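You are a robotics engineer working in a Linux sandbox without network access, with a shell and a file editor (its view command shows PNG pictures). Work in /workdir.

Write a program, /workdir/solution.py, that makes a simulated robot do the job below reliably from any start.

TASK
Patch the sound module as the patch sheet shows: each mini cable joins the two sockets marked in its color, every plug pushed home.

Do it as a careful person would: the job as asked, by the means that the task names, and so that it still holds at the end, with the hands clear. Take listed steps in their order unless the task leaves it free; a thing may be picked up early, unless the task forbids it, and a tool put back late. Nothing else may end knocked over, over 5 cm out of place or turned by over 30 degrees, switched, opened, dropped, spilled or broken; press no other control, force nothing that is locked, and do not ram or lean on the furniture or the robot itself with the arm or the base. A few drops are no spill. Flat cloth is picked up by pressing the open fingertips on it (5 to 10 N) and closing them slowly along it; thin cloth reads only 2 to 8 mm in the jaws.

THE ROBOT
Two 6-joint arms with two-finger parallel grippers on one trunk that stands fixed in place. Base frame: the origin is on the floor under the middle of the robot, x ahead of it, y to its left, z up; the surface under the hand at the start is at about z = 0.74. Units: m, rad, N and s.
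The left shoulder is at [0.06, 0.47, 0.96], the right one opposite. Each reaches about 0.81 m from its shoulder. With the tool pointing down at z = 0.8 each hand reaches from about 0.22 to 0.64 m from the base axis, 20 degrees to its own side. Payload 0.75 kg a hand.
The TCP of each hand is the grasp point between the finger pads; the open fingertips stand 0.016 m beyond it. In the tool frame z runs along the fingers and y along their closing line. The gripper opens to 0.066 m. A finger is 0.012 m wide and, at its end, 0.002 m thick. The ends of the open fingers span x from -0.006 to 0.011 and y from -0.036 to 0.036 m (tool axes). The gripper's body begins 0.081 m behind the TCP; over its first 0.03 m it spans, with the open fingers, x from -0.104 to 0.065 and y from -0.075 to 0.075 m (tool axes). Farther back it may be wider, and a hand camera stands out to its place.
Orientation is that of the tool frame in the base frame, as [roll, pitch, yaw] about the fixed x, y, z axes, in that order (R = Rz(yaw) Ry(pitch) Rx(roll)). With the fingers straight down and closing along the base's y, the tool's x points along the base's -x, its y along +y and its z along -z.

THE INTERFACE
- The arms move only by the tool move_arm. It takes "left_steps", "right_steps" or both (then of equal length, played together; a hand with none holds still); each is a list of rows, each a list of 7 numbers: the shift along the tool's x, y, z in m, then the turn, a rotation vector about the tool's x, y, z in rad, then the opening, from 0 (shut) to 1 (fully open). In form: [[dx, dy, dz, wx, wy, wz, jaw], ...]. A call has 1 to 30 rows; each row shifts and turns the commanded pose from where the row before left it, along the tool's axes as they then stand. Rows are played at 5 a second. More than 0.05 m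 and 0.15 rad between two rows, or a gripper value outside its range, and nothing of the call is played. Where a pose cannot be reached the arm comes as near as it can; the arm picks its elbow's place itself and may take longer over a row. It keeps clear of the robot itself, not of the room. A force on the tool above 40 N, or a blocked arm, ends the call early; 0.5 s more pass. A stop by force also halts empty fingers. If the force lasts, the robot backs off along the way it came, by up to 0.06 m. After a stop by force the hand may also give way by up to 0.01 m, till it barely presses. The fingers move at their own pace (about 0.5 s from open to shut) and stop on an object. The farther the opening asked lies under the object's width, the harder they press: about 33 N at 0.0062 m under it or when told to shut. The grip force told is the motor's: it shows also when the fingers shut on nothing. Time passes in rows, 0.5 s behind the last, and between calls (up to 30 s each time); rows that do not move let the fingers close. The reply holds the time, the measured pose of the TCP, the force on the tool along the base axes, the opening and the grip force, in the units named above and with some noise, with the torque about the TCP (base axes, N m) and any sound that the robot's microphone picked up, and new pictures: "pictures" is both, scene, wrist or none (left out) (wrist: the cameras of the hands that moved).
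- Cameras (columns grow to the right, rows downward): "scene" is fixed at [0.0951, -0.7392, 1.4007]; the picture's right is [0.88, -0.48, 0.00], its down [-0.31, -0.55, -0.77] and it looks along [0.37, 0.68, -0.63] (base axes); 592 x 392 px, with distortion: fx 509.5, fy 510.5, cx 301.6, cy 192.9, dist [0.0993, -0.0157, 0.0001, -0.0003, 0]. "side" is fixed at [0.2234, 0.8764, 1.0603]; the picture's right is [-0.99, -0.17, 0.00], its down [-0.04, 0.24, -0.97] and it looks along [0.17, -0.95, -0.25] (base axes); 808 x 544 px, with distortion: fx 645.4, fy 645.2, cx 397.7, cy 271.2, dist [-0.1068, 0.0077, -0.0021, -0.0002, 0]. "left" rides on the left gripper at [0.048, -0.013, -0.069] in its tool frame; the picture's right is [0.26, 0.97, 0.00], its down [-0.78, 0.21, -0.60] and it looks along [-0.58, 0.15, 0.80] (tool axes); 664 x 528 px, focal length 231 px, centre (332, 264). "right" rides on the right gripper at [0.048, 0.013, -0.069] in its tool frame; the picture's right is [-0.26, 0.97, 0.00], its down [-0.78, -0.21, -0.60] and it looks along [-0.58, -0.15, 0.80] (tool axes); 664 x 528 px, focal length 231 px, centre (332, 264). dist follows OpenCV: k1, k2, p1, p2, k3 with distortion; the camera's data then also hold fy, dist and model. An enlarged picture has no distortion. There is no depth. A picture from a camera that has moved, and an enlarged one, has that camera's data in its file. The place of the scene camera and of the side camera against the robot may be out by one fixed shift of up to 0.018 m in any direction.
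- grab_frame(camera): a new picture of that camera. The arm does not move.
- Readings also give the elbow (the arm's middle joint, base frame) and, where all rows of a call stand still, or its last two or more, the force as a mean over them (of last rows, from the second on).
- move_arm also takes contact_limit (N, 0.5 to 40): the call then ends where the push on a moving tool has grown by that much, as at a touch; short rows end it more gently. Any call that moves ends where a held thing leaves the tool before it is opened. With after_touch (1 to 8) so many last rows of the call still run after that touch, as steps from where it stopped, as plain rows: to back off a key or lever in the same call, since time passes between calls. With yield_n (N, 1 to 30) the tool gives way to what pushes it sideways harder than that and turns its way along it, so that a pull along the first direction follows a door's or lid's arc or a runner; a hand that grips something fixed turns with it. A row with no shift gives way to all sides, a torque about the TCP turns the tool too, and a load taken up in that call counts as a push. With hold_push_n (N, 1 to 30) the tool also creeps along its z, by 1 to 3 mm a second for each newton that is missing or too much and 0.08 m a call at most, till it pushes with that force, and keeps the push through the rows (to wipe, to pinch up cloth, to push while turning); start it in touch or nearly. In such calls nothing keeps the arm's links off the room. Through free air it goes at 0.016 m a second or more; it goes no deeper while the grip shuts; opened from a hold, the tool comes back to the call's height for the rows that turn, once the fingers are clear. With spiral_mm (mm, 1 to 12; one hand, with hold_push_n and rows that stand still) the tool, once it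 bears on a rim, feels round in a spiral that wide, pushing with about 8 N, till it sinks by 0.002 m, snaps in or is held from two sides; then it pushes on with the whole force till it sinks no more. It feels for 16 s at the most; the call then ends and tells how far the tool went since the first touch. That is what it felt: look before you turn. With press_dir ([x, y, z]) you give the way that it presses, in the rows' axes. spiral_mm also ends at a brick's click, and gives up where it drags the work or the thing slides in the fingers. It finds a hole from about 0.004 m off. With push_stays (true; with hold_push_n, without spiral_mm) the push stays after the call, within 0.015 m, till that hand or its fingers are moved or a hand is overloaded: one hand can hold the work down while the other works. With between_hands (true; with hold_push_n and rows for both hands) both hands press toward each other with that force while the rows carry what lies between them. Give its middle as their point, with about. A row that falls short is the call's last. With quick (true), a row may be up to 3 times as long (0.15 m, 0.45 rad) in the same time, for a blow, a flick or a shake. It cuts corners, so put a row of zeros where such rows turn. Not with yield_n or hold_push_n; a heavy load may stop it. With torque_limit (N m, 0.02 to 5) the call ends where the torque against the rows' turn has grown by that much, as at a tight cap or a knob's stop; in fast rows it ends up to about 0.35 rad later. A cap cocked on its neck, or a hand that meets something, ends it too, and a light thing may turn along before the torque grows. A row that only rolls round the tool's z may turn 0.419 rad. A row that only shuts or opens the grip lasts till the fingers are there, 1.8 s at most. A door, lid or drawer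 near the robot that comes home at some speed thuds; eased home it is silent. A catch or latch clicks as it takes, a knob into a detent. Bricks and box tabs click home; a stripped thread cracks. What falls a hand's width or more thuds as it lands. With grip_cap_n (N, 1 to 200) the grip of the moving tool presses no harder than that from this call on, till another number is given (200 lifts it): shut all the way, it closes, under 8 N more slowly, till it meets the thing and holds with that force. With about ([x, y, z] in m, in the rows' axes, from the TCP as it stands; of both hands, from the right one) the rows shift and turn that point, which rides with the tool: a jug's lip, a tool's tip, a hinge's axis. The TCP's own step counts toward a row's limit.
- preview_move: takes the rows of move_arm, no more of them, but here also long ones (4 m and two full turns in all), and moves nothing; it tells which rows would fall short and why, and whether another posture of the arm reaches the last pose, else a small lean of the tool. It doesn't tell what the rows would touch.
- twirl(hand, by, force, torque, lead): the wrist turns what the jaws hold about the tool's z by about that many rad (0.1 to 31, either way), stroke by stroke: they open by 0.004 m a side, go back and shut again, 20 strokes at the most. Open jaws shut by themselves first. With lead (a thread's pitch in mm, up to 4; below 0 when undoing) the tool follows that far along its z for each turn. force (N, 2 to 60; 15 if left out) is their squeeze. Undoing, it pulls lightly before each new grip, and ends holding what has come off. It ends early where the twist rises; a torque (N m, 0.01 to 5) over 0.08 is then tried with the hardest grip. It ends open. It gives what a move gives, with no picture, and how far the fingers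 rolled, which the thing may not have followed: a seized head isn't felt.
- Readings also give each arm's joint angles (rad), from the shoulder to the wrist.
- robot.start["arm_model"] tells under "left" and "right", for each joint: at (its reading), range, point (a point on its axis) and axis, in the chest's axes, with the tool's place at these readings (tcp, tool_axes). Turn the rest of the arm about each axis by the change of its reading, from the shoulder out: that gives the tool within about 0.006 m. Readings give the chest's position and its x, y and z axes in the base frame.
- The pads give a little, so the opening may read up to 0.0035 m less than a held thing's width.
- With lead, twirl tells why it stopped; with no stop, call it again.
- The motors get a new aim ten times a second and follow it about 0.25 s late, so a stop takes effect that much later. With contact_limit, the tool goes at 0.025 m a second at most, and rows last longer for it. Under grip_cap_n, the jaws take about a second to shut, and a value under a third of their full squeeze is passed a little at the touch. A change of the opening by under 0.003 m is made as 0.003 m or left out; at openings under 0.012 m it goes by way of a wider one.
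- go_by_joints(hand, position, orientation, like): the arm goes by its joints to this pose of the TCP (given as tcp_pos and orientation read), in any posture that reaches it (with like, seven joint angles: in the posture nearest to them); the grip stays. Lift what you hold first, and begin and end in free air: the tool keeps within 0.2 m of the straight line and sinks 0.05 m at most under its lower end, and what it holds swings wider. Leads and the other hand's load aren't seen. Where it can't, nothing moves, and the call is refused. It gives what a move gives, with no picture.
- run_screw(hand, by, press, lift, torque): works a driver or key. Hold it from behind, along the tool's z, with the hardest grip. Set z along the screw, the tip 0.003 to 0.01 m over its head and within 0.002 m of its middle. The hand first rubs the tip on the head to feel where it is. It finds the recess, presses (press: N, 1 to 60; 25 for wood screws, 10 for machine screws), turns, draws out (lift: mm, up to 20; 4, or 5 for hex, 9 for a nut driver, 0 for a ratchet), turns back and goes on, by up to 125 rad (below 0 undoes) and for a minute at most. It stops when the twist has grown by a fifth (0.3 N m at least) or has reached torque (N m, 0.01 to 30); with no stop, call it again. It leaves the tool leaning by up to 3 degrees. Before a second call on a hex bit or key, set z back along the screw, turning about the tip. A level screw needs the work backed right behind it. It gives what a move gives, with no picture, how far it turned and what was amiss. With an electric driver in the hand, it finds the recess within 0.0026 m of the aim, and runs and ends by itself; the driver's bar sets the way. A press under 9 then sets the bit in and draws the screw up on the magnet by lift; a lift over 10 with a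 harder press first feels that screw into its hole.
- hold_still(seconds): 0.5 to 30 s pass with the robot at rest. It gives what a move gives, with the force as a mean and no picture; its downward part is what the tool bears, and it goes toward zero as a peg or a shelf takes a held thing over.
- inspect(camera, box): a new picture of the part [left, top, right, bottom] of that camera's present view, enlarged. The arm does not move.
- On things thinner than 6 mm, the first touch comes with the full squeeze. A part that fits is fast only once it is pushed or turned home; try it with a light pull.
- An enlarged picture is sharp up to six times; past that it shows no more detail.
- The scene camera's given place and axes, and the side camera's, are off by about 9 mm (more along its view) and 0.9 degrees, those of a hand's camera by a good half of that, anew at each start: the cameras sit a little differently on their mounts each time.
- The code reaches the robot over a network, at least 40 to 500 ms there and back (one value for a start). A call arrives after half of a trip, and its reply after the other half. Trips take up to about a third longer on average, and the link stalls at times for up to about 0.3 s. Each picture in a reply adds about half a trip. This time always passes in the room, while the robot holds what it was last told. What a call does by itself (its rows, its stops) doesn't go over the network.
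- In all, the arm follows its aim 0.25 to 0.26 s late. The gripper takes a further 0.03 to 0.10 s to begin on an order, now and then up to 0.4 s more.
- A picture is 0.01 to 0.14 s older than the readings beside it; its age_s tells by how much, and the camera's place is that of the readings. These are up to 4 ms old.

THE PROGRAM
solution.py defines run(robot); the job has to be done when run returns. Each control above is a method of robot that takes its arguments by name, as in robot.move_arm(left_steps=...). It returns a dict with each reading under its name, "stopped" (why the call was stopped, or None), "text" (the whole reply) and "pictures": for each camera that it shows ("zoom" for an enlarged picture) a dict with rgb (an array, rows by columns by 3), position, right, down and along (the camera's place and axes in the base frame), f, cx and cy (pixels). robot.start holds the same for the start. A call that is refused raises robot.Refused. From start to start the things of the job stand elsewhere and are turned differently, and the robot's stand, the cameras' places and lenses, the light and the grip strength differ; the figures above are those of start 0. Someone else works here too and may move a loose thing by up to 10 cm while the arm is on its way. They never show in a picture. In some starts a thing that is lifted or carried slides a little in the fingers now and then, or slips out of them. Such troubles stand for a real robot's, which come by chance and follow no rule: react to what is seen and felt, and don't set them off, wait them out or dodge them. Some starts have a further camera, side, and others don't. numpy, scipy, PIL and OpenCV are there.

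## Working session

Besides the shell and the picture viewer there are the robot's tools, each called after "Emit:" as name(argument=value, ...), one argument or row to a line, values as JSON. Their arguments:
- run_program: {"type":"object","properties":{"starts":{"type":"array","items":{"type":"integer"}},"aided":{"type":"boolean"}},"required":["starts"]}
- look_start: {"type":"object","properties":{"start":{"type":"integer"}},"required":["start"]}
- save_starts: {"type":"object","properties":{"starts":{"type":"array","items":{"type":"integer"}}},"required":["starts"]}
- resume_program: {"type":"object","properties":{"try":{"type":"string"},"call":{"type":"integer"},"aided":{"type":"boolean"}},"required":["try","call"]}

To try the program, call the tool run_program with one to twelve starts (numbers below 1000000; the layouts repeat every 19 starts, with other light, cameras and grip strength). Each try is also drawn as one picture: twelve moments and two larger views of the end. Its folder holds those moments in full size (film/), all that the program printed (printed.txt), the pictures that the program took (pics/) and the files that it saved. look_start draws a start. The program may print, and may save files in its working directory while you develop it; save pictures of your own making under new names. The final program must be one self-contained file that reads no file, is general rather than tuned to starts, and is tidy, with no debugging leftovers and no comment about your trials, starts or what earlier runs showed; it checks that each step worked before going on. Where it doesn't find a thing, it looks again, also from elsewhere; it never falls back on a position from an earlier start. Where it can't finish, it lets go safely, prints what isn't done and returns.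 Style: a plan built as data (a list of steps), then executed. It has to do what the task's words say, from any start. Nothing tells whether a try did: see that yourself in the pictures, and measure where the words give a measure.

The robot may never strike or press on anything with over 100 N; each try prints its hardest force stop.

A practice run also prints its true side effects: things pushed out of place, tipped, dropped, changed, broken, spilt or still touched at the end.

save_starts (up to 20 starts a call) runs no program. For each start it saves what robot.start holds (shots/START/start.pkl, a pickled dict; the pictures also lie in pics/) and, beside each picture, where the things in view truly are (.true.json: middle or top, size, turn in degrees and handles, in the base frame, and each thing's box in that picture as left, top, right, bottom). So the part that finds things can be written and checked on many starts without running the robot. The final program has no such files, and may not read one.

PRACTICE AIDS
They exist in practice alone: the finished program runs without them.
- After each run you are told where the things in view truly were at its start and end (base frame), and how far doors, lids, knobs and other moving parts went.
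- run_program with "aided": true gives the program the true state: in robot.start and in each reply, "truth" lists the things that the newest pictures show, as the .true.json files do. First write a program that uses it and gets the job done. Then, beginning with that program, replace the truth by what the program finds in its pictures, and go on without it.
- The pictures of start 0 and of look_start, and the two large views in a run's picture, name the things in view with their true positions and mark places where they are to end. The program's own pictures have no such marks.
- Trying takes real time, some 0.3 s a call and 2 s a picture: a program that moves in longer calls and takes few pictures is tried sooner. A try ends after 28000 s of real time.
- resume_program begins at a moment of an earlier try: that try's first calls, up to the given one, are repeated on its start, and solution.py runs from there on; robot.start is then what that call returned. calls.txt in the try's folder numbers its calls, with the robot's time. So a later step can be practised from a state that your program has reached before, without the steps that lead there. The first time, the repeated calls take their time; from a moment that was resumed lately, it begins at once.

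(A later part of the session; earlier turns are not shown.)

```bash
cd /workdir; cat src/c_picture.py src/e_plug.py src/f_world.py
```

```text
# ------------------------------------------------------------------ pictures

# Colours as (log red/green, log blue/green).
COLOURS = {"green": (-0.29, -0.42), "yellow": (0.28, -1.12), "red": (1.0, -0.26),
           "purple": (0.38, 0.35), "blue": (-0.15, 0.19), "orange": (0.7, -0.9)}
BACKGROUND = [(0.04, -0.05), (0.12, -0.22), (0.26, -0.48), (0.38, -0.62), (0.47, -0.5), (0.3, -0.25), (0, -0.25)]


def sample(image, pixels):
    """The image's values at pixel positions of any array shape."""
    shape = pixels.shape[:-1]
    grid = np.clip(pixels, -1e4, 1e4).astype(np.float32).reshape(-1, shape[-1], 2)
    values = cv2.remap(image, grid[..., 0], grid[..., 1], cv2.INTER_LINEAR, borderMode=cv2.BORDER_REPLICATE)
    return values.reshape(shape + image.shape[2:])


def blur(image, sigma):
    return cv2.GaussianBlur(image.astype(np.float32), (0, 0), sigma)


def peaks(scores, offsets):
    """For each row of scores: the offset of its peak, between samples, and the peak's height."""
    k = np.clip(scores.argmax(1), 1, len(offsets) - 2)
    before, top, after = (scores[np.arange(len(k)), k + i] for i in (-1, 0, 1))
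    part = np.clip(0.5 * (before - after) / np.minimum(before - 2 * top + after, -1e-9), -1, 1)
    return offsets[k] + part * (offsets[1] - offsets[0]), top


def colour_tables():
    """For each colour, a table from chroma (50 cells a unit, 0 in the middle) to likeness, 0 to 1."""
    chroma = np.stack(np.meshgrid(*[np.arange(-100, 101) / 50] * 2), -1)[:, :, None]
    gaps = {name: length(chroma - np.outer((0.8, 1, 1.2), colour)).min(2) for name, colour in COLOURS.items()}
    background = length(chroma - BACKGROUND).min(2)
    rivals = {name: np.min([background] + [gaps[other] for other in gaps if other != name], 0) for name in gaps}
    return {name: np.clip(0.5 + 1.1 * (rivals[name] - gaps[name]) / (rivals[name] + gaps[name]), 0, 1).astype(np.float32)
            for name in gaps}


COLOUR_TABLES = colour_tables()


class Picture:
    """A hand camera's picture, with its pinhole model and its pose in the base frame."""

    def __init__(self, data):
        self.rgb, self.focus = data["rgb"], data["f"]
        self.centre = np.array([data["cx"], data["cy"]]) - 0.5
        self.size = np.array(self.rgb.shape[1::-1])
        axes = Rotation.from_matrix(np.transpose([data["right"], data["down"], data["along"]]))
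        self.pose = frame(axes.as_matrix(), data["position"])
        self.smooth = blur(self.rgb, 0.8) + 12
        self.level = 0.5 * (self.smooth.min(2) + self.smooth.mean(2))
        self.hidden = np.zeros(self.level.shape, np.uint8)

    def pixel(self, points):
        return points[..., :2] / np.maximum(points[..., 2:], 1e-4) * self.focus + self.centre

    def ray(self, pixels):
        slope = (pixels - self.centre) / self.focus
        return unit(np.concatenate([slope, np.ones_like(slope[..., :1])], -1))

    def slope(self, points, across):
        """How far points move across the picture, in given directions, per metre of their shift."""
        depth = points[:, 2:]
        return np.c_[across, -(across * points[:, :2]).sum(1, keepdims=True) / depth] * self.focus / depth

    def shows(self, pixels, border=1):
        return ((pixels >= border) & (pixels <= self.size - 1 - border)).all(-1)

    def hide(self, corners):
        """Mark what lies behind the hull of these points as hidden."""
        cv2.fillConvexPoly(self.hidden, cv2.convexHull(self.pixel(corners).round().astype(np.int32)), 1)

    def clear(self, pixels):
        return sample(self.hidden, pixels) == 0

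    def likeness(self, colour):
        """How much each pixel looks like this colour, from 0 to 1."""
        chroma = np.log(self.smooth[..., ::2] / self.smooth[..., 1:2])
        return sample(COLOUR_TABLES[colour], 100 + 50 * chroma)


# --------------------------------------------------------------------- plugs
# A plug's frame has its origin at the pin's tip and its z along the pin, away from the cable.

PIN, BARREL_END, PLUG_END = 0.014, 0.040, 0.050
PIN_RADIUS, BARREL_RADIUS = 0.00175, 0.0055
PLUG_MIDDLE = 0.027


def plug_frame(point, axis, back=0.0):
    """The frame of a plug whose axis passes through point, so far back from its tip."""
    return frame(aligning(Z, axis), point + back * axis)


def on_axis(plug, back):
    return plug[:3, 3] - np.multiply.outer(back, plug[:3, 2])


def plug_radius(back):
    return np.interp(back, (0, 0.0025, PIN, PIN + 1e-6, BARREL_END, BARREL_END + 1e-6, PLUG_END, PLUG_END + 1e-6),
                     (0.001, PIN_RADIUS, PIN_RADIUS, BARREL_RADIUS, BARREL_RADIUS, 0.0045, 0.0028, PIN_RADIUS))


SIDE_BACKS = np.r_[np.linspace(0.0152, 0.0388, 12), np.linspace(0.0415, 0.0488, 4), np.linspace(0.0035, 0.011, 4)]
RIM_ANGLES = np.array([-60, -50, -40, -30, 30, 40, 50, 60]) * DEG
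ON_PIN = np.r_[np.tile(SIDE_BACKS < PIN, 2), np.zeros(len(RIM_ANGLES), bool)]
ON_RIM = np.arange(len(ON_PIN)) >= 2 * len(SIDE_BACKS)


def plug_outline(plug, inner=False):
    """Points of a plug's silhouette, seen from the origin, and their outward directions.

    They lie on both sides and on the front rim; inner asks for the rim's near arc, which
    lies inside the silhouette when the front face shows.
    """
    tip, axis = plug[:3, 3], plug[:3, 2]
    side = unit(np.cross(axis, tip))
    near = np.cross(axis, side)
    radius = plug_radius(SIDE_BACKS)[:, None]
    lean = radius / abs(tip @ near)
    points = [on_axis(plug, SIDE_BACKS) + radius * (sign * side * np.sqrt(1 - lean.clip(0, 1) ** 2) + lean * near)
              for sign in (-1, 1)]
    rim = on_axis(plug, PIN)
    bulge = near if inner or rim @ axis > 0 else -near
    points.append(rim + BARREL_RADIUS * (np.outer(np.sin(RIM_ANGLES), side) + np.outer(np.cos(RIM_ANGLES), bulge)))
    return np.vstack(points), np.repeat([-side, side, axis], [len(part) for part in points], 0)


def nudged(plug, step):
    """The plug shifted by step[:3] and turned about its middle by step[3:]."""
    return plug_frame(on_axis(plug, PLUG_MIDDLE) + step[:3], unit(plug[:3, 2] + plug[:3, :2] @ step[3:]), PLUG_MIDDLE)


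def fit_plug(picture, likeness, plug, plane, slack):
    """Fit a plug's silhouette to the picture: its frame in the camera and the share that matches.

    The plug is expected in the plane z = 0 of the given frame, within slack (metres, radians).
    """
    offsets, steps = np.linspace(-1, 1, 33), np.diag([1e-5] * 3 + [1e-3] * 2)
    for reach in (0.005, 0.003, 0.0015, 0.001, 0.0008):
        points, ways = plug_outline(plug)
        if not points[:, 2].min() > 0.03:
            return plug, 0
        seen, scale = picture.pixel(points), picture.focus / points[:, 2].mean()
        outward = unit(picture.pixel(points + 1e-4 * ways) - seen)[:, None]
        span, step = max(reach * scale, 2.5), max(reach * scale / 16, 0.7)
        lines = np.array([picture.pixel(plug_outline(plug, True)[0]), seen])[:, :, None] + outward * span * offsets[:, None]
        inner, outer = (sample(picture.smooth, lines + sign * step * outward) for sign in (-1, 1))
        contrast = np.sqrt(length(inner - outer) / length(inner).mean(2, keepdims=True)).mean(0)
        inner, outer = (sample(likeness, line + sign * (step + 1.8) * outward) for line, sign in zip(lines, (-1, 1)))
        gate = np.where(ON_PIN[:, None], 0.5 * (reach < 0.002), np.clip(inner - 0.7 * outer, 0, 0.7) / 0.7)
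        offset, strength = peaks(contrast * gate * (1 - 0.3 * offsets ** 2), offsets)
        shown = picture.shows(seen, 3) & picture.clear(seen)
        found, sharp = seen + outward[:, 0] * (offset * span)[:, None], shown & (strength > 0.08)
        noise = 0.25 + 0.00004 * scale

        def misses(plug):
            across = ((picture.pixel(plug_outline(plug)[0]) - found) * outward[:, 0]).sum(1)
            height = (on_axis(plug, PLUG_MIDDLE) - plane[:3, 3]) @ plane[:3, 2]
            return np.r_[across / noise, height / slack[0], plug[:3, 2] @ plane[:3, 2] / slack[1]]

        for narrowing in (1, 0.5, 0.25, 0.15):
            miss = misses(plug)
            slopes = np.transpose([(misses(nudged(plug, step)) - miss) / step.max() for step in steps])
            width = max(1.5, 0.6 * span * narrowing / noise)
            weight = np.r_[sharp * np.where(ON_PIN, 0.15, 0.3) / (1 + (miss[:-2] / width) ** 2) ** 2, 1, 1]
            pull = slopes.T * weight * (1 if reach < 0.002 else np.r_[np.full(len(sharp), width ** -2), 1, 1])
            plug = nudged(plug, -np.linalg.solve(pull @ slopes + np.diag([1e4] * 3 + [10] * 2), pull @ miss))
    hits = sharp & (abs(misses(plug)[:-2]) < 3)
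    fit_plug.last = found, hits, shown  # DEV
    if (hits & ON_RIM).sum() < 3 or (hits & ~ON_PIN).sum() < 14:
        return plug, 0
    return plug, hits[~ON_PIN].sum() / shown[~ON_PIN].sum()


@functools.cache
def plug_template(angle, cell):
    """Weights that reward a plug's colour on its body and punish it around; centred on its middle."""
    half = int(0.034 / cell) + 1
    x, y = (np.indices((6 * half + 3,) * 2) - (3 * half + 1)) * cell / 3
    back = PLUG_MIDDLE - x * np.cos(angle) - y * np.sin(angle)
    aside = abs(y * np.cos(angle) - x * np.sin(angle))
    body = (back > PIN) & (back < 0.058) & (aside < plug_radius(back))
    around = (back > 0.005) & (back < 0.058) & (aside < 0.0095) & ((back < PIN - 0.001) | (aside > plug_radius(back) + 0.001))
    weights = (body / body.sum() - around / around.sum()).astype(np.float32)
    return 9 * cv2.resize(weights, (2 * half + 1,) * 2, interpolation=cv2.INTER_AREA)


def spot_plugs(picture, likeness, plane, spread, swing, scales):
    """Rough frames of plug-shaped patches in a plane, the likeliest first.

    They lie within spread of the plane's origin and point within swing of its x.
    """
    cell = 0.0014
    axis = np.arange(-spread - 0.035, spread + 0.035, cell)
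    x, y = np.meshgrid(axis, axis, indexing="ij")
    points = carry(plane, np.stack([x, y, 0 * x], -1))
    pixels = picture.pixel(points)
    soft = blur(likeness, max(0.3, 0.4 * cell * picture.focus / length(plane[:3, 3])))
    flat = sample(soft, pixels) * picture.shows(pixels) * (np.hypot(x, y) < spread + 0.035)
    rows, columns = np.nonzero(blur(flat, 2) > 0.55)
    if not len(rows):
        return []
    window = np.s_[max(0, rows.min() - 25):rows.max() + 25, max(0, columns.min() - 25):columns.max() + 25]
    flat, points = flat[window], points[window]
    angles = np.arange(-swing, swing + 0.01, 12 * DEG)
    kinds = list(itertools.product(angles, scales))
    scores = np.array([cv2.filter2D(flat, -1, plug_template(angle, cell / scale)) for angle, scale in kinds])
    best = scores.max(0)
    tops = np.argwhere((best == cv2.dilate(best, np.ones((13, 13)))) & (best > 0.33))
    plugs = []
    for i, j in tops[np.argsort(-best[tuple(tops.T)])[:4]]:
        angle, scale = kinds[scores[:, i, j].argmax()]
        plugs.append(plug_frame(points[i, j] / scale, plane[:3, :3] @ about(Z, angle)[:, 0], PLUG_MIDDLE))
    return plugs



# ------------------------------------------------------------------ obstacles

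class World:
    """What is known of the room: boxes for the arms to keep clear of."""

    def __init__(self):
        self.panel = self.sheet = None
        self.wiring = {}  # for each colour, the two sockets that it is to join
        self.entered = {}  # for each socket that has a pin in it, the plug's colour
        self.seated = set()  # the sockets whose plugs are pushed home

    def place_panel(self, sightings):
        turn = np.mean([rotation_vector(panel)[2] for panel in sightings])
        self.panel = frame(about(Z, turn), [*np.mean(sightings, 0)[:2, 3], PANEL_Z])

    def socket(self, socket):
        return carry(self.panel, PANEL.dot(socket))

    def plug_box(self, socket):
        return frame(self.panel[:3, :3], self.socket(socket) + 0.024 * Z), (0.005, 0.005, 0.024)

    def boxes(self, but=None):
        """Poses and half sizes: the table, the robot's deck and bases, the module, its plugs and the sheet."""
        boxes = [(shift((0.7, 0, TABLE_Z - 0.1)), (0.6, 1.5, 0.1)), (shift((0, 0, 0.735)), (0.17, 0.65, 0.1))]
        boxes += [(shift((0.06, 0.47 * side, 0.92)), (0.08, 0.08, 0.09)) for side in (-1, 1)]
        if self.panel is not None:
            boxes += [(self.panel @ shift((-0.009, 0, -0.025)), (0.092, 0.166, 0.025)),
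                      (self.panel @ shift((0.052, 0.048, 0.009)), (0.011, 0.083, 0.009))]
            boxes += [self.plug_box(socket) for socket in self.entered if socket != but]
        if self.sheet is not None:
            half = (SHEET_TOP - SHEET_FOOT) / 2
            boxes.append((self.sheet @ shift((SHEET_FOOT + half, 0, -0.1)), (half, SHEET_SIDE, 0.1)))
        return boxes

    def gaps(self, arm, joints, opening=None, boxes=None):
        """For each posture, the arm's gap to each box (last axis); negative where they overlap."""
        centres, radii = arm.spheres(joints, opening)
        gaps = []
        for pose, half in boxes or self.boxes():
            beyond = abs((centres - pose[:3, 3]) @ pose[:3, :3]) - half
            gaps.append((length(beyond.clip(0)) + beyond.max(-1).clip(None, 0) - radii).min(-1))
        return np.stack(gaps, -1)


def crowding(gaps, room):
    """A cost that grows as gaps fall below room, and steeply where things overlap."""
    return (1 - gaps / room).clip(0) ** 2 + 300 * (-0.003 - gaps).clip(0)


def gap_between(arms, postures):
    """The least gap between the two arms, for each pair of postures."""
    (a, a_radii), (b, b_radii) = (arm.spheres(joints) for arm, joints in zip(arms, postures))
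    return (length(a[..., :, None, :] - b[..., None, :, :]) - a_radii[:, None] - b_radii).min((-1, -2))


def shortfall(gaps, wanted):
    """How far gaps along a way fall below what is wanted, or below what its two ends have."""
    return max(0, (np.minimum(wanted, np.minimum(gaps[0], gaps[-1])) - gaps).max())
```

```bash
cd /workdir; cat src/g_rig.py src/h_survey.py
```

```text
# ------------------------------------------------------------ moving, looking

ROW_SHIFT, ROW_TURN, CALL_ROWS = 0.047, 0.142, 30
CABLE_REACH = 0.225
DETOURS = sorted(itertools.product((0, 0.03, 0.07, 0.12, -0.04), (0, 0.04, 0.08, 0.13)), key=length)


class Rig:
    """Both arms: straight moves, routes around obstacles, pushes, grips and pictures."""

    def __init__(self, robot, world):
        self.robot, self.world = robot, world
        self.arms = [Arm(name, robot.start) for name in HANDS]
        self.dropped = {}
        self.chance, self.whim = np.random.default_rng(0), 0.0  # after trouble, choices vary a little

    def other(self, arm):
        return self.arms[arm is self.arms[0]]

    def read(self, reply):
        for arm in self.arms:
            arm.read(reply)
        return reply

    def check_grips(self):
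        lost = [arm for arm in self.arms if arm.grip and arm.opening < 0.004]
        for arm in lost:
            colour, arm.grip = arm.grip.colour, None
            self.dropped[colour] = arm.pose[:3, 3]
        if lost:
            raise Trouble(f"the {colour} cable slipped out of the {lost[0].name} hand")

    def command(self, aims, free=False, **options):
        """One call of move_arm through joint commands for some arms; returns its reply. Free moves touch nothing."""
        before = {arm: arm.joints for arm in aims}
        rows = {arm.name + "_steps": [[*row, arm.jaw] for row in arm.steps(aim).tolist()] for arm, aim in aims.items()}
        reply = self.read(self.robot.move_arm(**rows, **options))
        for arm, aim in aims.items():
            arm.lead = np.zeros(6) if reply["stopped"] else aim[-1] - arm.joints
            if free and not reply["stopped"]:
                arm.follow(before[arm], aim)
        return reply

    def play(self, tracks, pace=0.85, eased=False, **options):
        """Play joint tracks of equal length, one for each moving arm.

        pace is the share of full speed. An eased move starts and ends softly, so that cables swing little.
        With a contact limit, tells whether a touch ended the move.
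        """
        aims = {arm: arm.aims(track) for arm, track in tracks.items()}
        steps = np.array([arm.steps(aim) for arm, aim in aims.items()])
        sizes = np.maximum(length(steps[..., :3]) / ROW_SHIFT, length(steps[..., 3:]) / ROW_TURN).max(0)
        way = np.r_[0, np.cumsum(sizes + 1e-9)]
        rows = way[-1] / pace * (np.pi / 2 if eased else 1)
        calls = int(rows / CALL_ROWS) + 1
        shares = np.linspace(0, 1, int(rows / calls) + 2)
        for done in range(calls):
            marks = way[-1] * (done + (np.sin(shares * np.pi / 2) ** 2 if eased else shares)) / calls
            reply = self.command({arm: np.transpose([np.interp(marks, way, joint) for joint in aim.T])
                                  for arm, aim in aims.items()}, free=True, **options)
            astray = max(abs(arm.lead).max() for arm in aims)
            for arm in aims:
                arm.lead = arm.lead.clip(-arm.play(arm.joints), arm.play(arm.joints))
            self.check_grips()
            if reply["stopped"] and "contact_limit" in options:
                return True
            if reply["stopped"] or astray > 0.1:
                raise Trouble(f"a move ended early ({reply['stopped'] or 'it fell short'})")
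        return False

    def track(self, arm, poses):
        """Joints through poses that begin near the present one."""
        joints, margin = arm.solve(poses)
        if margin.min() < -0.12 or abs(np.diff([arm.joints, *joints], axis=0)).max() > 0.6:
            raise Trouble(f"the {arm.name} hand cannot go straight there")
        return joints

    def straight(self, arm, pose, pace=0.6, **options):
        """Move the tool along a straight line."""
        return self.play({arm: self.track(arm, blend(arm.pose, pose, np.linspace(0, 1, 13)[1:]))}, pace, **options)

    def nudge(self, arm, turns, free=True):
        """Turn the shoulder or the wrist a little, slowing down toward the end; the other joints relax."""
        shares = (0.3, 0.6, 0.82, 0.94, 1) if turns[1] else (0.6, 1)
        start, goal = arm.aims([arm.joints + turns])
        goal = np.where(SHOULDER + WRIST, goal, arm.joints)
        if self.command({arm: start + np.outer((0, *shares), goal - start)}, free)["stopped"]:
            raise Trouble(f"the {arm.name} hand has met something")
        self.check_grips()

    def press(self, arm, poses, forces):
        """Go through poses, one a row, with the joints wound up to push straight down with these forces."""
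        aims = arm.aims(self.track(arm, poses)) + np.outer([0, *forces], arm.give(-Z))
        reply = self.command({arm: aims})
        self.check_grips()
        return reply

    def tether(self, places):
        """The length spanned by a cable that is held at both ends, for the hands at these places."""
        ends = [place for arm, place in zip(self.arms, places) if arm.grip]
        held = [arm.grip.colour for arm in self.arms if arm.grip]
        ends += [self.world.socket(socket) + 0.02 * Z for socket, colour in self.world.entered.items() if [colour] == held]
        return length(ends[0] - ends[1]) if len(ends) == 2 else np.zeros(len(places[0]))

    def way(self, arm, goal, detour, floor):
        """The way to joint angles, bowed up and inward by a detour: joints, places, and its lack of room."""
        parts = np.linspace(0, 1, 25)
        joints = arm.joints + np.outer(parts, goal - arm.joints)
        poses = arm.links(joints)[0]
        if any(detour):
            bow = np.sin(np.pi * parts)[:, None] ** 0.7
            poses = shift(bow * (detour[0] * Z + detour[1] * level(arm.shoulder - poses[:, :3, 3]))) @ poses
            joints, margin = arm.solve(poses)
            if margin.min() < min(0, margin[0]) - 0.02 or abs(np.diff(joints, axis=0)).max() > 0.45:
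                return joints, poses[:, :3, 3], np.inf
        lack = shortfall(self.world.gaps(arm, joints), 0.035) + shortfall(poses[:, 2, 3] - floor, 0)
        return joints, poses[:, :3, 3], lack

    def ways(self, goals, floor):
        """The joint tracks to goals with the least detours that leave room, and their lack of room."""
        way = functools.cache(lambda arm, detour: self.way(arm, goals.get(arm, arm.joints), detour, floor))
        choices = itertools.product(*(DETOURS if arm in goals else DETOURS[:1] for arm in self.arms))
        least, best = np.inf, None
        for detours in sorted(choices, key=lambda detours: length(detours).sum()):
            tracks, places, lacks = zip(*map(way, self.arms, detours))
            lack = sum(lacks) + shortfall(CABLE_REACH - self.tether(places), 0)
            if lack < least:
                lack += shortfall(gap_between(self.arms, tracks), 0.04)
            if lack < least:
                least, best = lack, tracks
            if least < 0.003:
                break
        return {arm: track[1:] for arm, track in zip(self.arms, best) if arm in goals}, least

    def route(self, goals, floor=0.0):
        """Move arms to joint goals, clear of things and above a floor; together, or else one after the other."""
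        tracks, lack = self.ways(goals, floor)
        if lack > 0.015 and len(goals) == 2:
            for first in self.arms:
                postures = [goals[arm] if arm is first else arm.joints for arm in self.arms]
                places = [arm.links(joints)[0][None, :3, 3] for arm, joints in zip(self.arms, postures)]
                early, early_lack = self.ways({first: goals[first]}, floor)
                if early_lack < 0.01 and gap_between(self.arms, postures) > 0.04 and self.tether(places) < CABLE_REACH + 0.02:
                    self.play(early, eased=bool(first.grip))
                    tracks, lack = self.ways(goals, floor)
                    break
        if lack > 0.035:
            raise Trouble("there is no clear way for the hands")
        self.play(tracks, eased=any(arm.grip for arm in goals))

    def cheapest(self, arm, poses, costs, what, room=0.03, further=lambda joints: 0):
        """The joints of the reachable pose that costs least, obstacles and further costs included."""
        joints, margin = arm.solve(poses)
        costs = costs + cramp(margin) + self.whim * self.chance.normal(size=len(margin))
        best = np.argsort(costs)[:150]
        costs = costs[best] + 2 * crowding(self.world.gaps(arm, joints[best]), room).sum(-1) + further(joints[best])
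        if costs.min() == np.inf:
            raise Trouble(f"the {arm.name} hand cannot reach {what}")
        return joints[best[costs.argmin()]]

    def wait(self, seconds):
        self.read(self.robot.hold_still(seconds=seconds))
        self.check_grips()

    def set_jaw(self, arm, opening, **options):
        """Open or shut the fingers where the hand stands."""
        arm.jaw = opening / FULL_OPENING
        self.command({arm: np.array([arm.joints + arm.lead] * 2)}, **options)

    def look(self, arm, target=None, size=0.0):
        """A picture from the hand, enlarged to about size metres around a target; fingers marked as hidden."""
        if target is None:
            picture = Picture(self.robot.grab_frame(camera=arm.name)["pictures"][arm.name])
        else:
            point, lens = carry(inverse(arm.pose @ arm.mount), target), arm.lens
            half = lens.size / 2 * min(1, size * lens.focus / max(point[2], 0.05) / lens.size[1])
            middle = np.clip(lens.pixel(point), half, lens.size - half)
            box = np.r_[middle - half, middle + half].round().astype(int).tolist()
            picture = Picture(self.robot.inspect(camera=arm.name, box=box)["pictures"]["zoom"])
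            for sign in [-arm.side] if arm.grip else [-1, 1]:
                picture.hide(carry(inverse(arm.mount), finger_corners(arm.opening, sign)))
        picture.pose = arm.pose @ arm.mount
        return picture


def cramp(margin):
    """A cost for postures near the joints' limits; infinite beyond them."""
    return np.where(margin > 0, (1 - margin / 0.25).clip(0) ** 2, np.inf)


# ------------------------------------------------------------- finding things

def levelled(camera, board, slope=0.0):
    """A board's pose in the base frame, with the tilt error of the camera's pose taken out."""
    seen = camera @ board
    up = seen[:3, :3] @ (np.sin(slope), 0, np.cos(slope))
    return shift(camera[:3, 3]) @ frame(aligning(up, Z)) @ shift(-camera[:3, 3]) @ seen


def plugs_in(picture, colour, plane, spread, swing, scales, slack):
    """Plugs of a colour in a picture, as frames in the base frame; plane is where to expect them."""
    likeness, plane = picture.likeness(colour), inverse(picture.pose) @ plane
    fits = [fit_plug(picture, likeness, plug, plane, slack)
            for plug in spot_plugs(picture, likeness, plane, spread, swing, scales)]
    return [picture.pose @ plug for plug, share in sorted(fits, key=lambda fit: -fit[1])
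            if share > 0.58 and abs(carry(inverse(plane), on_axis(plug, PLUG_MIDDLE))[2]) < 0.06 + slack[0] / 3]


class Survey:
    """Finds the module, the sheet and the loose cables with the hands' cameras."""

    def __init__(self, rig):
        self.rig, self.world, self.arms = rig, rig.world, rig.arms
        self.lying = {}

    def view(self, arm, target, distance, pitch=0.0):
        """Joints that point the hand at a target from a distance, near the wished pitch."""
        turns, tilts, rolls, ways = combinations(np.arange(-90, 91, 15) * DEG, np.arange(-15, 46, 7.5) * DEG,
                                                 np.arange(-90, 91, 30) * DEG, distance * np.array([1, 1.2, 1.45]))
        poses = frame(attitude(turns, pitch + tilts, rolls), target) @ shift(np.outer(-ways, Z) - 0.02 * X)
        wished = attitude(0, pitch)
        costs = 3 * length(poses[:, :3, 2] - wished[:, 2]) + length(poses[:, :3, 0] - wished[:, 0]) + 2 * ways / distance
        return self.rig.cheapest(arm, poses, costs, "a view", room=0.06)

    def find_module(self):
        """Find the panel from above, and see where each camera sits on its hand."""
        guess, panels, unseen = shift((0.43, 0, PANEL_Z)), [], list(self.arms)
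        for pitch, x in ((8, 0.32), (-5, 0.3), (25, 0.34), (15, 0.26)):
            self.rig.route({arm: arm.solve(frame(attitude(0, pitch * DEG), (x, 0.13 * arm.side, 1.1)))[0]
                            for arm in self.arms})
            for arm in self.arms:
                picture = self.rig.look(arm)
                mount = find_mount(picture, arm.mount, arm.opening) if arm in unseen else None
                if mount is not None:
                    arm.mount = mount
                    unseen.remove(arm)
                camera = arm.pose @ arm.mount
                panel = PANEL.find(picture, inverse(camera) @ guess, 0.17)
                if panel is not None:
                    panels.append(levelled(camera, panel))
            if len(panels) >= 2 and not unseen:
                break
        if unseen or not panels or np.ptp(panels, axis=0)[:3, 3].max() > 0.06:
            raise Trouble("the module was not seen clearly")
        self.world.place_panel(panels)

    def read_sheet(self):
        """Find the sheet behind the module and read which sockets each colour joins."""
        guess = frame(about(Y, -SHEET_SLOPE), self.world.panel[:3, 3] + (0.22, 0, 0.135))
        self.world.sheet = guess @ shift(0.04 * Z)
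        for arm in sorted(self.arms, key=lambda arm: -arm.side * guess[1, 3]) * 2:
            other = self.rig.other(arm)
            self.rig.route({arm: self.view(arm, guess[:3, 3], 0.36, 60 * DEG), other: other.home})
            picture = self.rig.look(arm, guess[:3, 3] - 0.02 * Z, 0.46)
            sheet = SHEET.find(picture, inverse(picture.pose) @ guess, 0.13)
            if sheet is None:
                continue
            guess = levelled(picture.pose, sheet, SHEET_SLOPE)
            guess[2, 3] = TABLE_Z - SHEET_FOOT * np.sin(SHEET_SLOPE)
            self.world.sheet = guess
            discs = picture.pixel(carry(sheet, SHEET.dots[:, None] + 0.004 * about(Z, np.arange(6))[..., 0]))
            if not (picture.shows(discs) & picture.clear(discs)).all():
                continue
            shares = {colour: sample(picture.likeness(colour), discs).mean(1) for colour in COLOURS}
            wiring = {colour: [socket for socket, part in zip(SOCKETS, share) if part > 0.6]
                      for colour, share in shares.items() if share.max() > 0.6}
            if wiring and all(len(sockets) == 2 for sockets in wiring.values()):
                self.world.wiring = wiring
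                return
        raise Trouble("the patch sheet could not be read")

    def places(self):
        """Places to search: beside the module first, then all around it and on it."""
        return [carry(self.world.panel, (x, y, TABLE_Z - PANEL_Z))
                for x, y in ((-0.05, 0.3), (-0.05, -0.3), (-0.15, 0.2), (-0.15, -0.2), (-0.15, 0), (0.08, 0.27),
                             (0.08, -0.27), (-0.14, 0.42), (-0.14, -0.42), (0.03, 0.45), (0.03, -0.45), (0, 0.08), (0, -0.08))]

    def note_plugs(self, picture, colour, place, spread, scales):
        """The plugs of a colour that lie around a place; remembers where they are."""
        plane = shift([*place[:2], TABLE_Z + 0.008])
        plugs = plugs_in(picture, colour, plane, spread, np.pi, scales, (0.015, 0.15))[:2]
        if plugs:
            self.lying[colour] = np.mean([on_axis(plug, PLUG_MIDDLE) for plug in plugs], 0)
        return plugs

    def find_cables(self):
        """Look at the table on both sides of the module and note where the plugs lie."""
        places = dict(zip(self.arms, self.places()))
        self.rig.route({arm: self.view(arm, place, 0.3, 5 * DEG) for arm, place in places.items()})
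        for arm, place in places.items():
            picture = self.rig.look(arm, place, 0.46)
            for colour in self.world.wiring:
                self.note_plugs(picture, colour, place, 0.24, (1,))

    def search(self, colour):
        """Look for a cable where it fell or last lay, then all around; yields pictures and the plugs in them."""
        known = [self.rig.dropped.pop(colour, None), self.lying.get(colour)]
        for place in [place for place in known if place is not None] + self.places():
            place = np.array([*place[:2], TABLE_Z])
            arm = min(self.arms, key=lambda arm: length(place - arm.shoulder))
            other = self.rig.other(arm)
            over_module = (abs(carry(inverse(self.world.panel), place)[:2]) < (0.13, 0.19)).all()
            arm.jaw, other.jaw, arm.grip, other.grip = 1.0, 1.0, None, None
            self.rig.route({arm: self.view(arm, place, 0.22 if over_module else 0.15), other: other.home})
            picture = self.rig.look(arm, place, 0.26)
            plugs = self.note_plugs(picture, colour, place, 0.16, (1, 1.2))
            if plugs:
                yield picture, plugs
```

```bash
cd /workdir; cat src/i_hold.py
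```

```text
# ------------------------------------------------------------- holding plugs

class Hold:
    """A way to hold a plug.

    angle is that between the fingers and the pin, which leans toward the camera; the fingers
    meet the axis so far back from the pin's tip, and so deep along their own length.
    """

    def __init__(self, angle, back, depth):
        self.angle, self.back = np.asarray(angle), back
        self.point = np.array([FINGER_MIDDLE, 0, FINGER_END - depth])

    def tool(self, plug, closing):
        """Tool poses that hold the plug so, once fingers that close along the given directions have squared it."""
        axis, angle = unit(plug[:3, 2] - (closing @ plug[:3, 2])[..., None] * closing), self.angle[..., None]
        z = axis * np.cos(angle) + np.cross(axis, closing) * np.sin(angle)
        axes = np.stack(np.broadcast_arrays(np.cross(closing, z), closing, z), -1)
        return frame(axes, on_axis(plug, self.back) - axes @ self.point)

    def plug(self):
        """The plug's frame in the tool frame."""
        return plug_frame(self.point, about(Y, self.angle)[:, 2], self.back)


# Holds for plugging in; the flatter ones reach farther.
INSERTS = [Hold(angle * DEG, 0.033, 0.011) for angle in (48, 52, 56)]
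# A hold that keeps the fingers clear of a cable that curls behind its plug.
BY_THE_FRONT = Hold(75 * DEG, 0.021, 0.008)
PICK_DEPTH, NARROW, ONE_PLUG = 0.0038, 0.024, (0.006, 0.0115)
CABLE, HANGING_Z = 0.3, 1.0


class Grip:
    """What a hand holds: a cable's colour and the plug's frame in the tool frame."""

    def __init__(self, colour, plug):
        self.colour, self.plug, self.sightings = colour, plug, []
        self.socket = None  # the socket that the pin is in
        self.curled = False  # whether the cable's other plug has evaded a hand

    def note(self, plug):
        """Take in one more sighting of the plug: the median of the last few counts."""
        self.sightings.append(on_axis(plug, np.array([0, BARREL_END])))
        tip, rear = np.median(self.sightings[-5:], 0)
        self.plug = plug_frame(tip, unit(tip - rear))

    def fit_to_insert(self):
        """Whether the plug sits deep in the fingers, by the rear of its barrel, at a usable angle."""
        place, axis = carry(inverse(self.plug), INSERTS[0].point), self.plug[:3, 2]
        return (length(place[:2]) < 0.008 and 0.025 < -place[2] < 0.043
                and 35 * DEG < np.arctan2(axis[0], axis[2]) < 64 * DEG and abs(axis[1]) < 0.35)


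def upright(held, point, back, headings):
    """Tool poses, toward the headings, that have a held plug pin down through point, so far back from its tip."""
    axes = aligning(held[:3, 2], -Z)
    axes = about(Z, headings - np.arctan2(axes[1, 2], axes[0, 2])) @ axes
    return frame(axes, point - axes @ on_axis(held, back))


def facing(plug):
    """A frame at the plug's middle with x along its pin and z toward the origin, as far as that goes."""
    middle, x = on_axis(plug, PLUG_MIDDLE), plug[:3, 2]
    y = unit(np.cross(x, middle))
    return frame(np.transpose([x, y, np.cross(x, y)]), middle)


def fit_grip(arm, picture):
    """Measure in a picture how the plug sits in the fingers; tells whether it was seen."""
    grip, tool, fits = arm.grip, inverse(arm.mount), []
    likeness, between = picture.likeness(grip.colour), tool @ frame(about(X, np.pi / 2))
    for slide in (0, -0.006, 0.006):
        fits.append(fit_plug(picture, likeness, tool @ grip.plug @ shift(slide * Z), between, (0.002, 0.2)))
        if fits[-1][1] > 0.72:
            break
    plug, share = max(fits, key=lambda fit: fit[1])
    g = arm.mount @ plug; print('   grip', round(share, 2), (carry(inverse(g), INSERTS[0].point) * 1e3).round(1), np.degrees(np.arctan2(g[:2, 2], g[2, 2])).round(1))  # DEV
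    if share > 0.5:
        grip.note(arm.mount @ plug)
    return share > 0.5


class Handling:
    """Picks a cable up and passes its ends between the hands till both hold them fit to plug in."""

    def __init__(self, rig, survey):
        self.rig, self.survey, self.world, self.arms = rig, survey, rig.world, rig.arms

    def sight(self, arm, colour, plug, spread=0.025):
        """The plug that is expected about there, as the hand sees it now. Looks again, and wider."""
        for spread in (spread, 0.06, 0.11):
            picture = self.rig.look(arm, on_axis(plug, PLUG_MIDDLE), 2 * spread + 0.06)
            plane = picture.pose @ facing(inverse(picture.pose) @ plug)
            swing, scales = (72 * DEG, (0.64, 0.8, 1, 1.25, 1.55)) if spread > 0.04 else (36 * DEG, (0.88, 1, 1.14))
            seen = plugs_in(picture, colour, plane, spread, swing, scales, (spread, 0.2))
            gaps = [length(on_axis(near, PLUG_MIDDLE) - plane[:3, 3]) for near in seen]
            if seen and min(gaps) < 1.3 * spread:
                return seen[np.argmin(gaps)]
            print('   not seen', spread)  # DEV
            self.rig.wait(1)
        raise Trouble(f"the {colour} plug is not where it was expected")

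    def home_in(self, arm, colour, plug, hold, tolerance, free=False, above=0.0):
        """Bring the open fingers round a plug by sight, or so far above it.

        The tolerance is across the pin, between the fingers and along the pin; it widens as tries go by.
        The hand keeps its attitude, unless the plug hangs free.
        """
        for tries in range(8):
            plug = self.sight(arm, colour, plug, 0.045 if free and not tries else 0.025)
            offset = carry(inverse(arm.pose), on_axis(plug, hold.back) + above * Z) - hold.point
            pose = hold.tool(plug, arm.pose[:3, 1])
            turn = length(rotation_vector(inverse(arm.pose) @ pose)) if free else 0
            print('   home', (offset @ about(Y, hold.angle) * 1e3).round(1), round(turn / DEG, 1), plug[:3, 2].round(2), arm.force)  # DEV
            if max(length(offset @ about(Y, hold.angle) / tolerance), turn / (7 * DEG)) < max(1, 0.3 * tries + 0.1):
                return
            if turn < 5 * DEG:
                pose = arm.pose @ shift(offset)
            if length(offset) > 0.04 or abs(offset[1]) > arm.opening / 2 - 0.005:
                pose = shift(0.018 * Z) @ pose if above else retracted(pose, 0.022)
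            self.rig.straight(arm, pose, pace=0.45)
        raise Trouble(f"the {arm.name} hand does not get round the {colour} plug")

    def shut(self, arm, colour, hold, **options):
        self.rig.set_jaw(arm, 0, **options)
        print('   shut', round(arm.opening, 4), arm.force)  # DEV
        if not ONE_PLUG[0] < arm.opening < ONE_PLUG[1]:
            raise Trouble(f"the {arm.name} hand did not get the {colour} plug alone")
        arm.grip = Grip(colour, hold.plug())

    def see_grip(self, arm):
        picture = self.rig.look(arm, carry(arm.pose, on_axis(arm.grip.plug, 0.022)), 0.06)
        return fit_grip(arm, picture)

    # ---- picking a cable off the table

    def pick_options(self, picture, plug, holds):
        """For each hand its best way to pick a lying plug, as (cost, arm, plug, hold, pose).

        Slanted fingers hold the plug ready to plug in; upright ones need less room.
        """
        rolls, angles, backs = combinations(np.arange(-30, 31, 10) * DEG, np.r_[48, 52, 56, 70:121:10] * DEG, (0.024, 0.028, 0.033))
        flat = plug_frame(on_axis(plug, PLUG_MIDDLE), level(plug[:3, 2]), PLUG_MIDDLE)
        across = np.cross(Z, flat[:3, 2])
        poses = Hold(angles, backs, PICK_DEPTH).tool(flat, about(flat[:3, 2], rolls) @ -across)
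        along, aside = combinations(np.linspace(-0.008, 0.008, 13), np.r_[-0.016:-0.007:0.001, 0.0075:0.017:0.001])
        under_fingers = on_axis(plug, backs[:, None] + along) + np.outer(aside, across) - 0.003 * Z
        cables = np.max([picture.likeness(colour) for colour in COLOURS], 0)
        clutter = (sample(cables, picture.pixel(carry(inverse(picture.pose), under_fingers))) > 0.6).mean(1)
        for arm in self.arms:
            joints, margin = arm.solve(poses)
            ready = (angles > holds[arm].angle - DEG) & (angles < INSERTS[-1].angle + DEG)
            costs = (np.where(ready, 3 * (angles - INSERTS[0].angle), 3.5 + 3 * (angles - np.pi / 2) ** 2)
                     + 8 * rolls ** 2 + 40 * abs(backs - 0.028) + 5 * np.tanh(8 * clutter) + length(plug[:3, 3] - arm.shoulder)
                     + crowding(self.world.gaps(arm, joints, NARROW)[:, 1:] - 0.003, 0.025).sum(1)
                     + cramp(np.minimum(margin, arm.solve(shift(0.06 * Z) @ poses)[1]))
                     + self.rig.whim * self.rig.chance.normal(size=2)[ready.astype(int)])
            best = costs.argmin()
            yield costs[best], arm, plug, Hold(angles[best], backs[best], PICK_DEPTH), poses[best]

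    def pick(self, colour, holds):
        """Find the cable, pick it up by one of its plugs and lift it till the other one hangs free."""
        for picture, plugs in self.survey.search(colour):
            options = [option for plug in plugs for option in self.pick_options(picture, plug, holds)]
            cost, arm, plug, hold, pose = min(options, key=lambda option: option[0])
            print('   pick', [round(float(o[0]), 2) for o in options], arm.name, plug[:3, 3].round(3), np.degrees(hold.angle).round(), hold.back)  # DEV
            if cost < 17:
                break
        else:
            raise Trouble(f"no {colour} plug was found within reach")
        other = self.rig.other(arm)
        arm.jaw = NARROW / FULL_OPENING
        self.rig.route({arm: arm.solve(shift(0.05 * Z) @ pose)[0], other: other.home})
        self.home_in(arm, colour, plug, hold, (0.003, 0.005, 0.004), above=0.006)
        self.touch_down(arm, 0.009)
        self.rig.set_jaw(arm, 0, grip_cap_n=14)
        if arm.opening > ONE_PLUG[1]:
            self.pass_over_neighbour(arm)
        self.rig.straight(arm, shift(0.01 * Z) @ arm.pose, pace=0.35)
        self.shut(arm, colour, hold, grip_cap_n=200)
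        self.rig.straight(arm, shift(0.05 * Z) @ arm.pose, pace=0.35)
        self.lift(arm)
        self.see_grip(arm)

    def touch_down(self, arm, distance):
        """Lower the fingertips till they rest lightly on the table."""
        z = arm.pose[2, 3]  # DEV
        self.rig.press(arm, shift(np.outer((0.4, 0.8, 1, 1), -distance * Z)) @ arm.pose, (0, 1, 2, -2))
        print('   touch', round((z - arm.pose[2, 3]) * 1e3, 1), arm.pose[2, 3].round(4), arm.force)  # DEV

    def pass_over_neighbour(self, arm):
        """Another cable is caught beside the plug: narrow the fingers above it, so that they come down inside it."""
        low = arm.pose
        print('   neighbour', round(arm.opening, 4))  # DEV
        self.rig.set_jaw(arm, 0.018)
        for _ in range(4):
            if arm.pose[2, 3] < low[2, 3] + 0.0035:
                self.rig.straight(arm, shift(0.0055 * Z) @ low)
        self.rig.set_jaw(arm, 0.0115)
        self.touch_down(arm, arm.pose[2, 3] - low[2, 3] + 0.002)
        self.rig.set_jaw(arm, 0)

    def lift(self, arm):
        """Raise the held end, as nearly straight up as the arm can, till the cable hangs clear."""
        outward = level(arm.pose[:3, 3] - arm.shoulder)
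        pitches, reaches = combinations(np.arange(0, 131, 10) * DEG, np.arange(-0.15, 0.151, 0.03))
        poses = frame(about(np.cross(outward, Z), pitches) @ arm.pose[:3, :3],
                      (*arm.pose[:2, 3], HANGING_Z + 0.27) + np.outer(reaches, outward))
        self.rig.route({arm: self.rig.cheapest(arm, poses, pitches + 15 * abs(reaches), "up")})

    # ---- taking the hanging end

    def presenting(self, arm, hanging):
        """Joints that hold the cable's end so that its other plug hangs at a place.

        One finger is above the other, so a pull cannot swivel the plug, and the cable leaves on the robot's side.
        """
        turns, pitches, rolls = combinations(np.arange(20, 101, 10) * DEG, np.arange(50, 101, 10) * DEG, np.arange(60, 106, 15) * DEG)
        axes = attitude(-arm.side * turns, pitches, arm.side * rolls)
        cable_end = hanging + (CABLE + 0.01) * Z + 0.02 * axes @ arm.grip.plug[:3, 2]
        poses = frame(axes, cable_end - axes @ on_axis(arm.grip.plug, PLUG_END))
        costs = 0.5 * abs(turns - 60 * DEG) + abs(pitches - 80 * DEG) + abs(rolls - 90 * DEG)
        return self.rig.cheapest(arm, poses, costs, "the middle", further=lambda joints: 0.5 * abs(joints - arm.joints).max(1))

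    def letting_hang(self, arm, hanging):
        """Joints that hold the plug pin down at a place."""
        outward, turns = level(hanging - arm.shoulder), np.arange(-70, 71, 10) * DEG
        poses = upright(arm.grip.plug, hanging, PLUG_MIDDLE, np.arctan2(outward[1], outward[0]) + turns)
        costs = abs(turns) + 3 * cramp(arm.solve(shift(-0.06 * Z) @ np.array([poses, retracted(poses, 0.07)]))[1].min(0))
        return self.rig.cheapest(arm, poses, costs, "the middle", further=lambda joints: 0.3 * abs(joints - arm.joints).max(1))

    def approach(self, arm, plug, hold, above, distance, inertia):
        """Joints that stand a distance short of holding a plug that hangs from above, with the hand clear of its cable."""
        turns, leans = combinations(np.arange(-70, 71, 10) * DEG, np.arange(-30, 31, 10) * DEG)
        sideways = unit(np.cross(-plug[:3, 2], about(Z, turns) @ level(plug[:3, 3] - arm.shoulder)))
        poses = hold.tool(plug, np.cos(leans)[:, None] * sideways + np.outer(np.sin(leans), plug[:3, 2]))
        body = hand_spheres(arm.side, FULL_OPENING)[:BODY_SPHERES]
        centres = body[:, :3] @ np.swapaxes(poses[:, :3, :3], 1, 2) + poses[:, None, :3, 3]
        gaps = (length(centres[:, :, None] - np.linspace(on_axis(plug, 0.065), above, 20)) - body[:, 3:]).min((1, 2))
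        costs = (6 * (1 - gaps / 0.045).clip(0) ** 2 + 4 * leans ** 2 + 0.5 * turns ** 2
                 + 2 * cramp(arm.solve(poses)[1] / 1.3))
        j = self.rig.cheapest(arm, retracted(poses, distance), costs, "the hanging plug", further=lambda joints: inertia * abs(joints - arm.joints).max(1)); k = abs(arm.solve(retracted(poses, distance))[0] - j).sum(1).argmin(); print('   approach', round(turns[k] / DEG), round(leans[k] / DEG), round(gaps[k], 3), j.round(2), plug[:3, 3].round(3), plug[:3, 2].round(2)); return j  # DEV
        return self.rig.cheapest(arm, retracted(poses, distance), costs, "the hanging plug",
                                 further=lambda joints: inertia * abs(joints - arm.joints).max(1))

    def let_hang(self, taker, holder, place):
        """Bring the taker's end down and let it hang. A cable keeps its bends, so it is first drawn straight."""
        self.rig.route({holder: self.presenting(holder, place), taker: self.letting_hang(taker, place + 0.05 * Z)})
        top, bottom = carry(holder.pose, on_axis(holder.grip.plug, PLUG_END + 0.01)), carry(taker.pose, on_axis(taker.grip.plug, PLUG_END))
        taker.grip, holder.grip.curled = None, False
        # The light grip lets the plug slide before the cable is strained.
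        self.rig.straight(taker, shift(top - (CABLE - 0.005) * Z - bottom) @ taker.pose, grip_cap_n=1, contact_limit=15)
        print('   stretched', (top - bottom).round(3), round(taker.opening, 4), taker.force, holder.force); self.rig.look(taker)  # DEV
        self.rig.set_jaw(taker, FULL_OPENING, grip_cap_n=200)
        self.rig.straight(taker, retracted(taker.pose, 0.07))
        return plug_frame(top - (CABLE - 0.01) * Z, -Z, PLUG_END)

    def take_hanging(self, taker, hold):
        """Let the cable hang from the other hand, and take its free end."""
        holder = self.rig.other(taker)
        colour, hold = holder.grip.colour, BY_THE_FRONT if holder.grip.curled and not taker.grip else hold
        # Over the module, a cable that slips lands within reach.
        place = np.array([np.clip(self.world.panel[0, 3] - 0.07, 0.31, 0.44), 0.02 * holder.side, HANGING_Z])
        plug, above = plug_frame(place, -Z, PLUG_MIDDLE), place + CABLE * Z
        if taker.grip:
            plug = self.let_hang(taker, holder, place)
        else:
            taker.jaw = 1.0
            self.rig.route({holder: self.presenting(holder, place), taker: self.approach(taker, plug, hold, above, 0.13, 0)},
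                           floor=HANGING_Z + 0.22)
            self.rig.wait(1.5)
            try:
                plug = self.sight(taker, colour, plug, 0.07)
            except Trouble:
                # A curled cable hangs less far down.
                plug = shift(0.1 * Z) @ plug
                self.rig.route({taker: self.approach(taker, plug, hold, above, 0.13, 0.4)})
                plug = self.sight(taker, colour, plug, 0.07)
        holder.grip.curled = not holder.grip.curled
        self.rig.route({taker: self.approach(taker, plug, hold, above, 0.075, 0.4)})
        self.home_in(taker, colour, plug, hold, (0.003, 0.007, 0.0035), free=True)
        self.shut(taker, colour, hold)
        holder.grip.curled = False
        self.rig.straight(taker, shift(0.045 * Z) @ retracted(taker.pose, 0.02))
        self.see_grip(taker)

    def lay_down(self):
        """Let go of a held cable, low over the table beside the module."""
        for arm in sorted(self.arms, key=lambda arm: arm.pose[2, 3]):
            if arm.grip and not self.rig.other(arm).grip and arm.grip.colour not in self.world.entered.values():
                self.lift(arm)
                place = self.survey.places()[arm.side < 0]
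                for distance in (0.3, 0.04):
                    self.rig.route({arm: self.survey.view(arm, place, distance)})
            if arm.grip:
                self.rig.dropped[arm.grip.colour], arm.grip = arm.pose[:3, 3], None
                self.rig.set_jaw(arm, NARROW)
                self.rig.straight(arm, retracted(arm.pose, 0.06))
```

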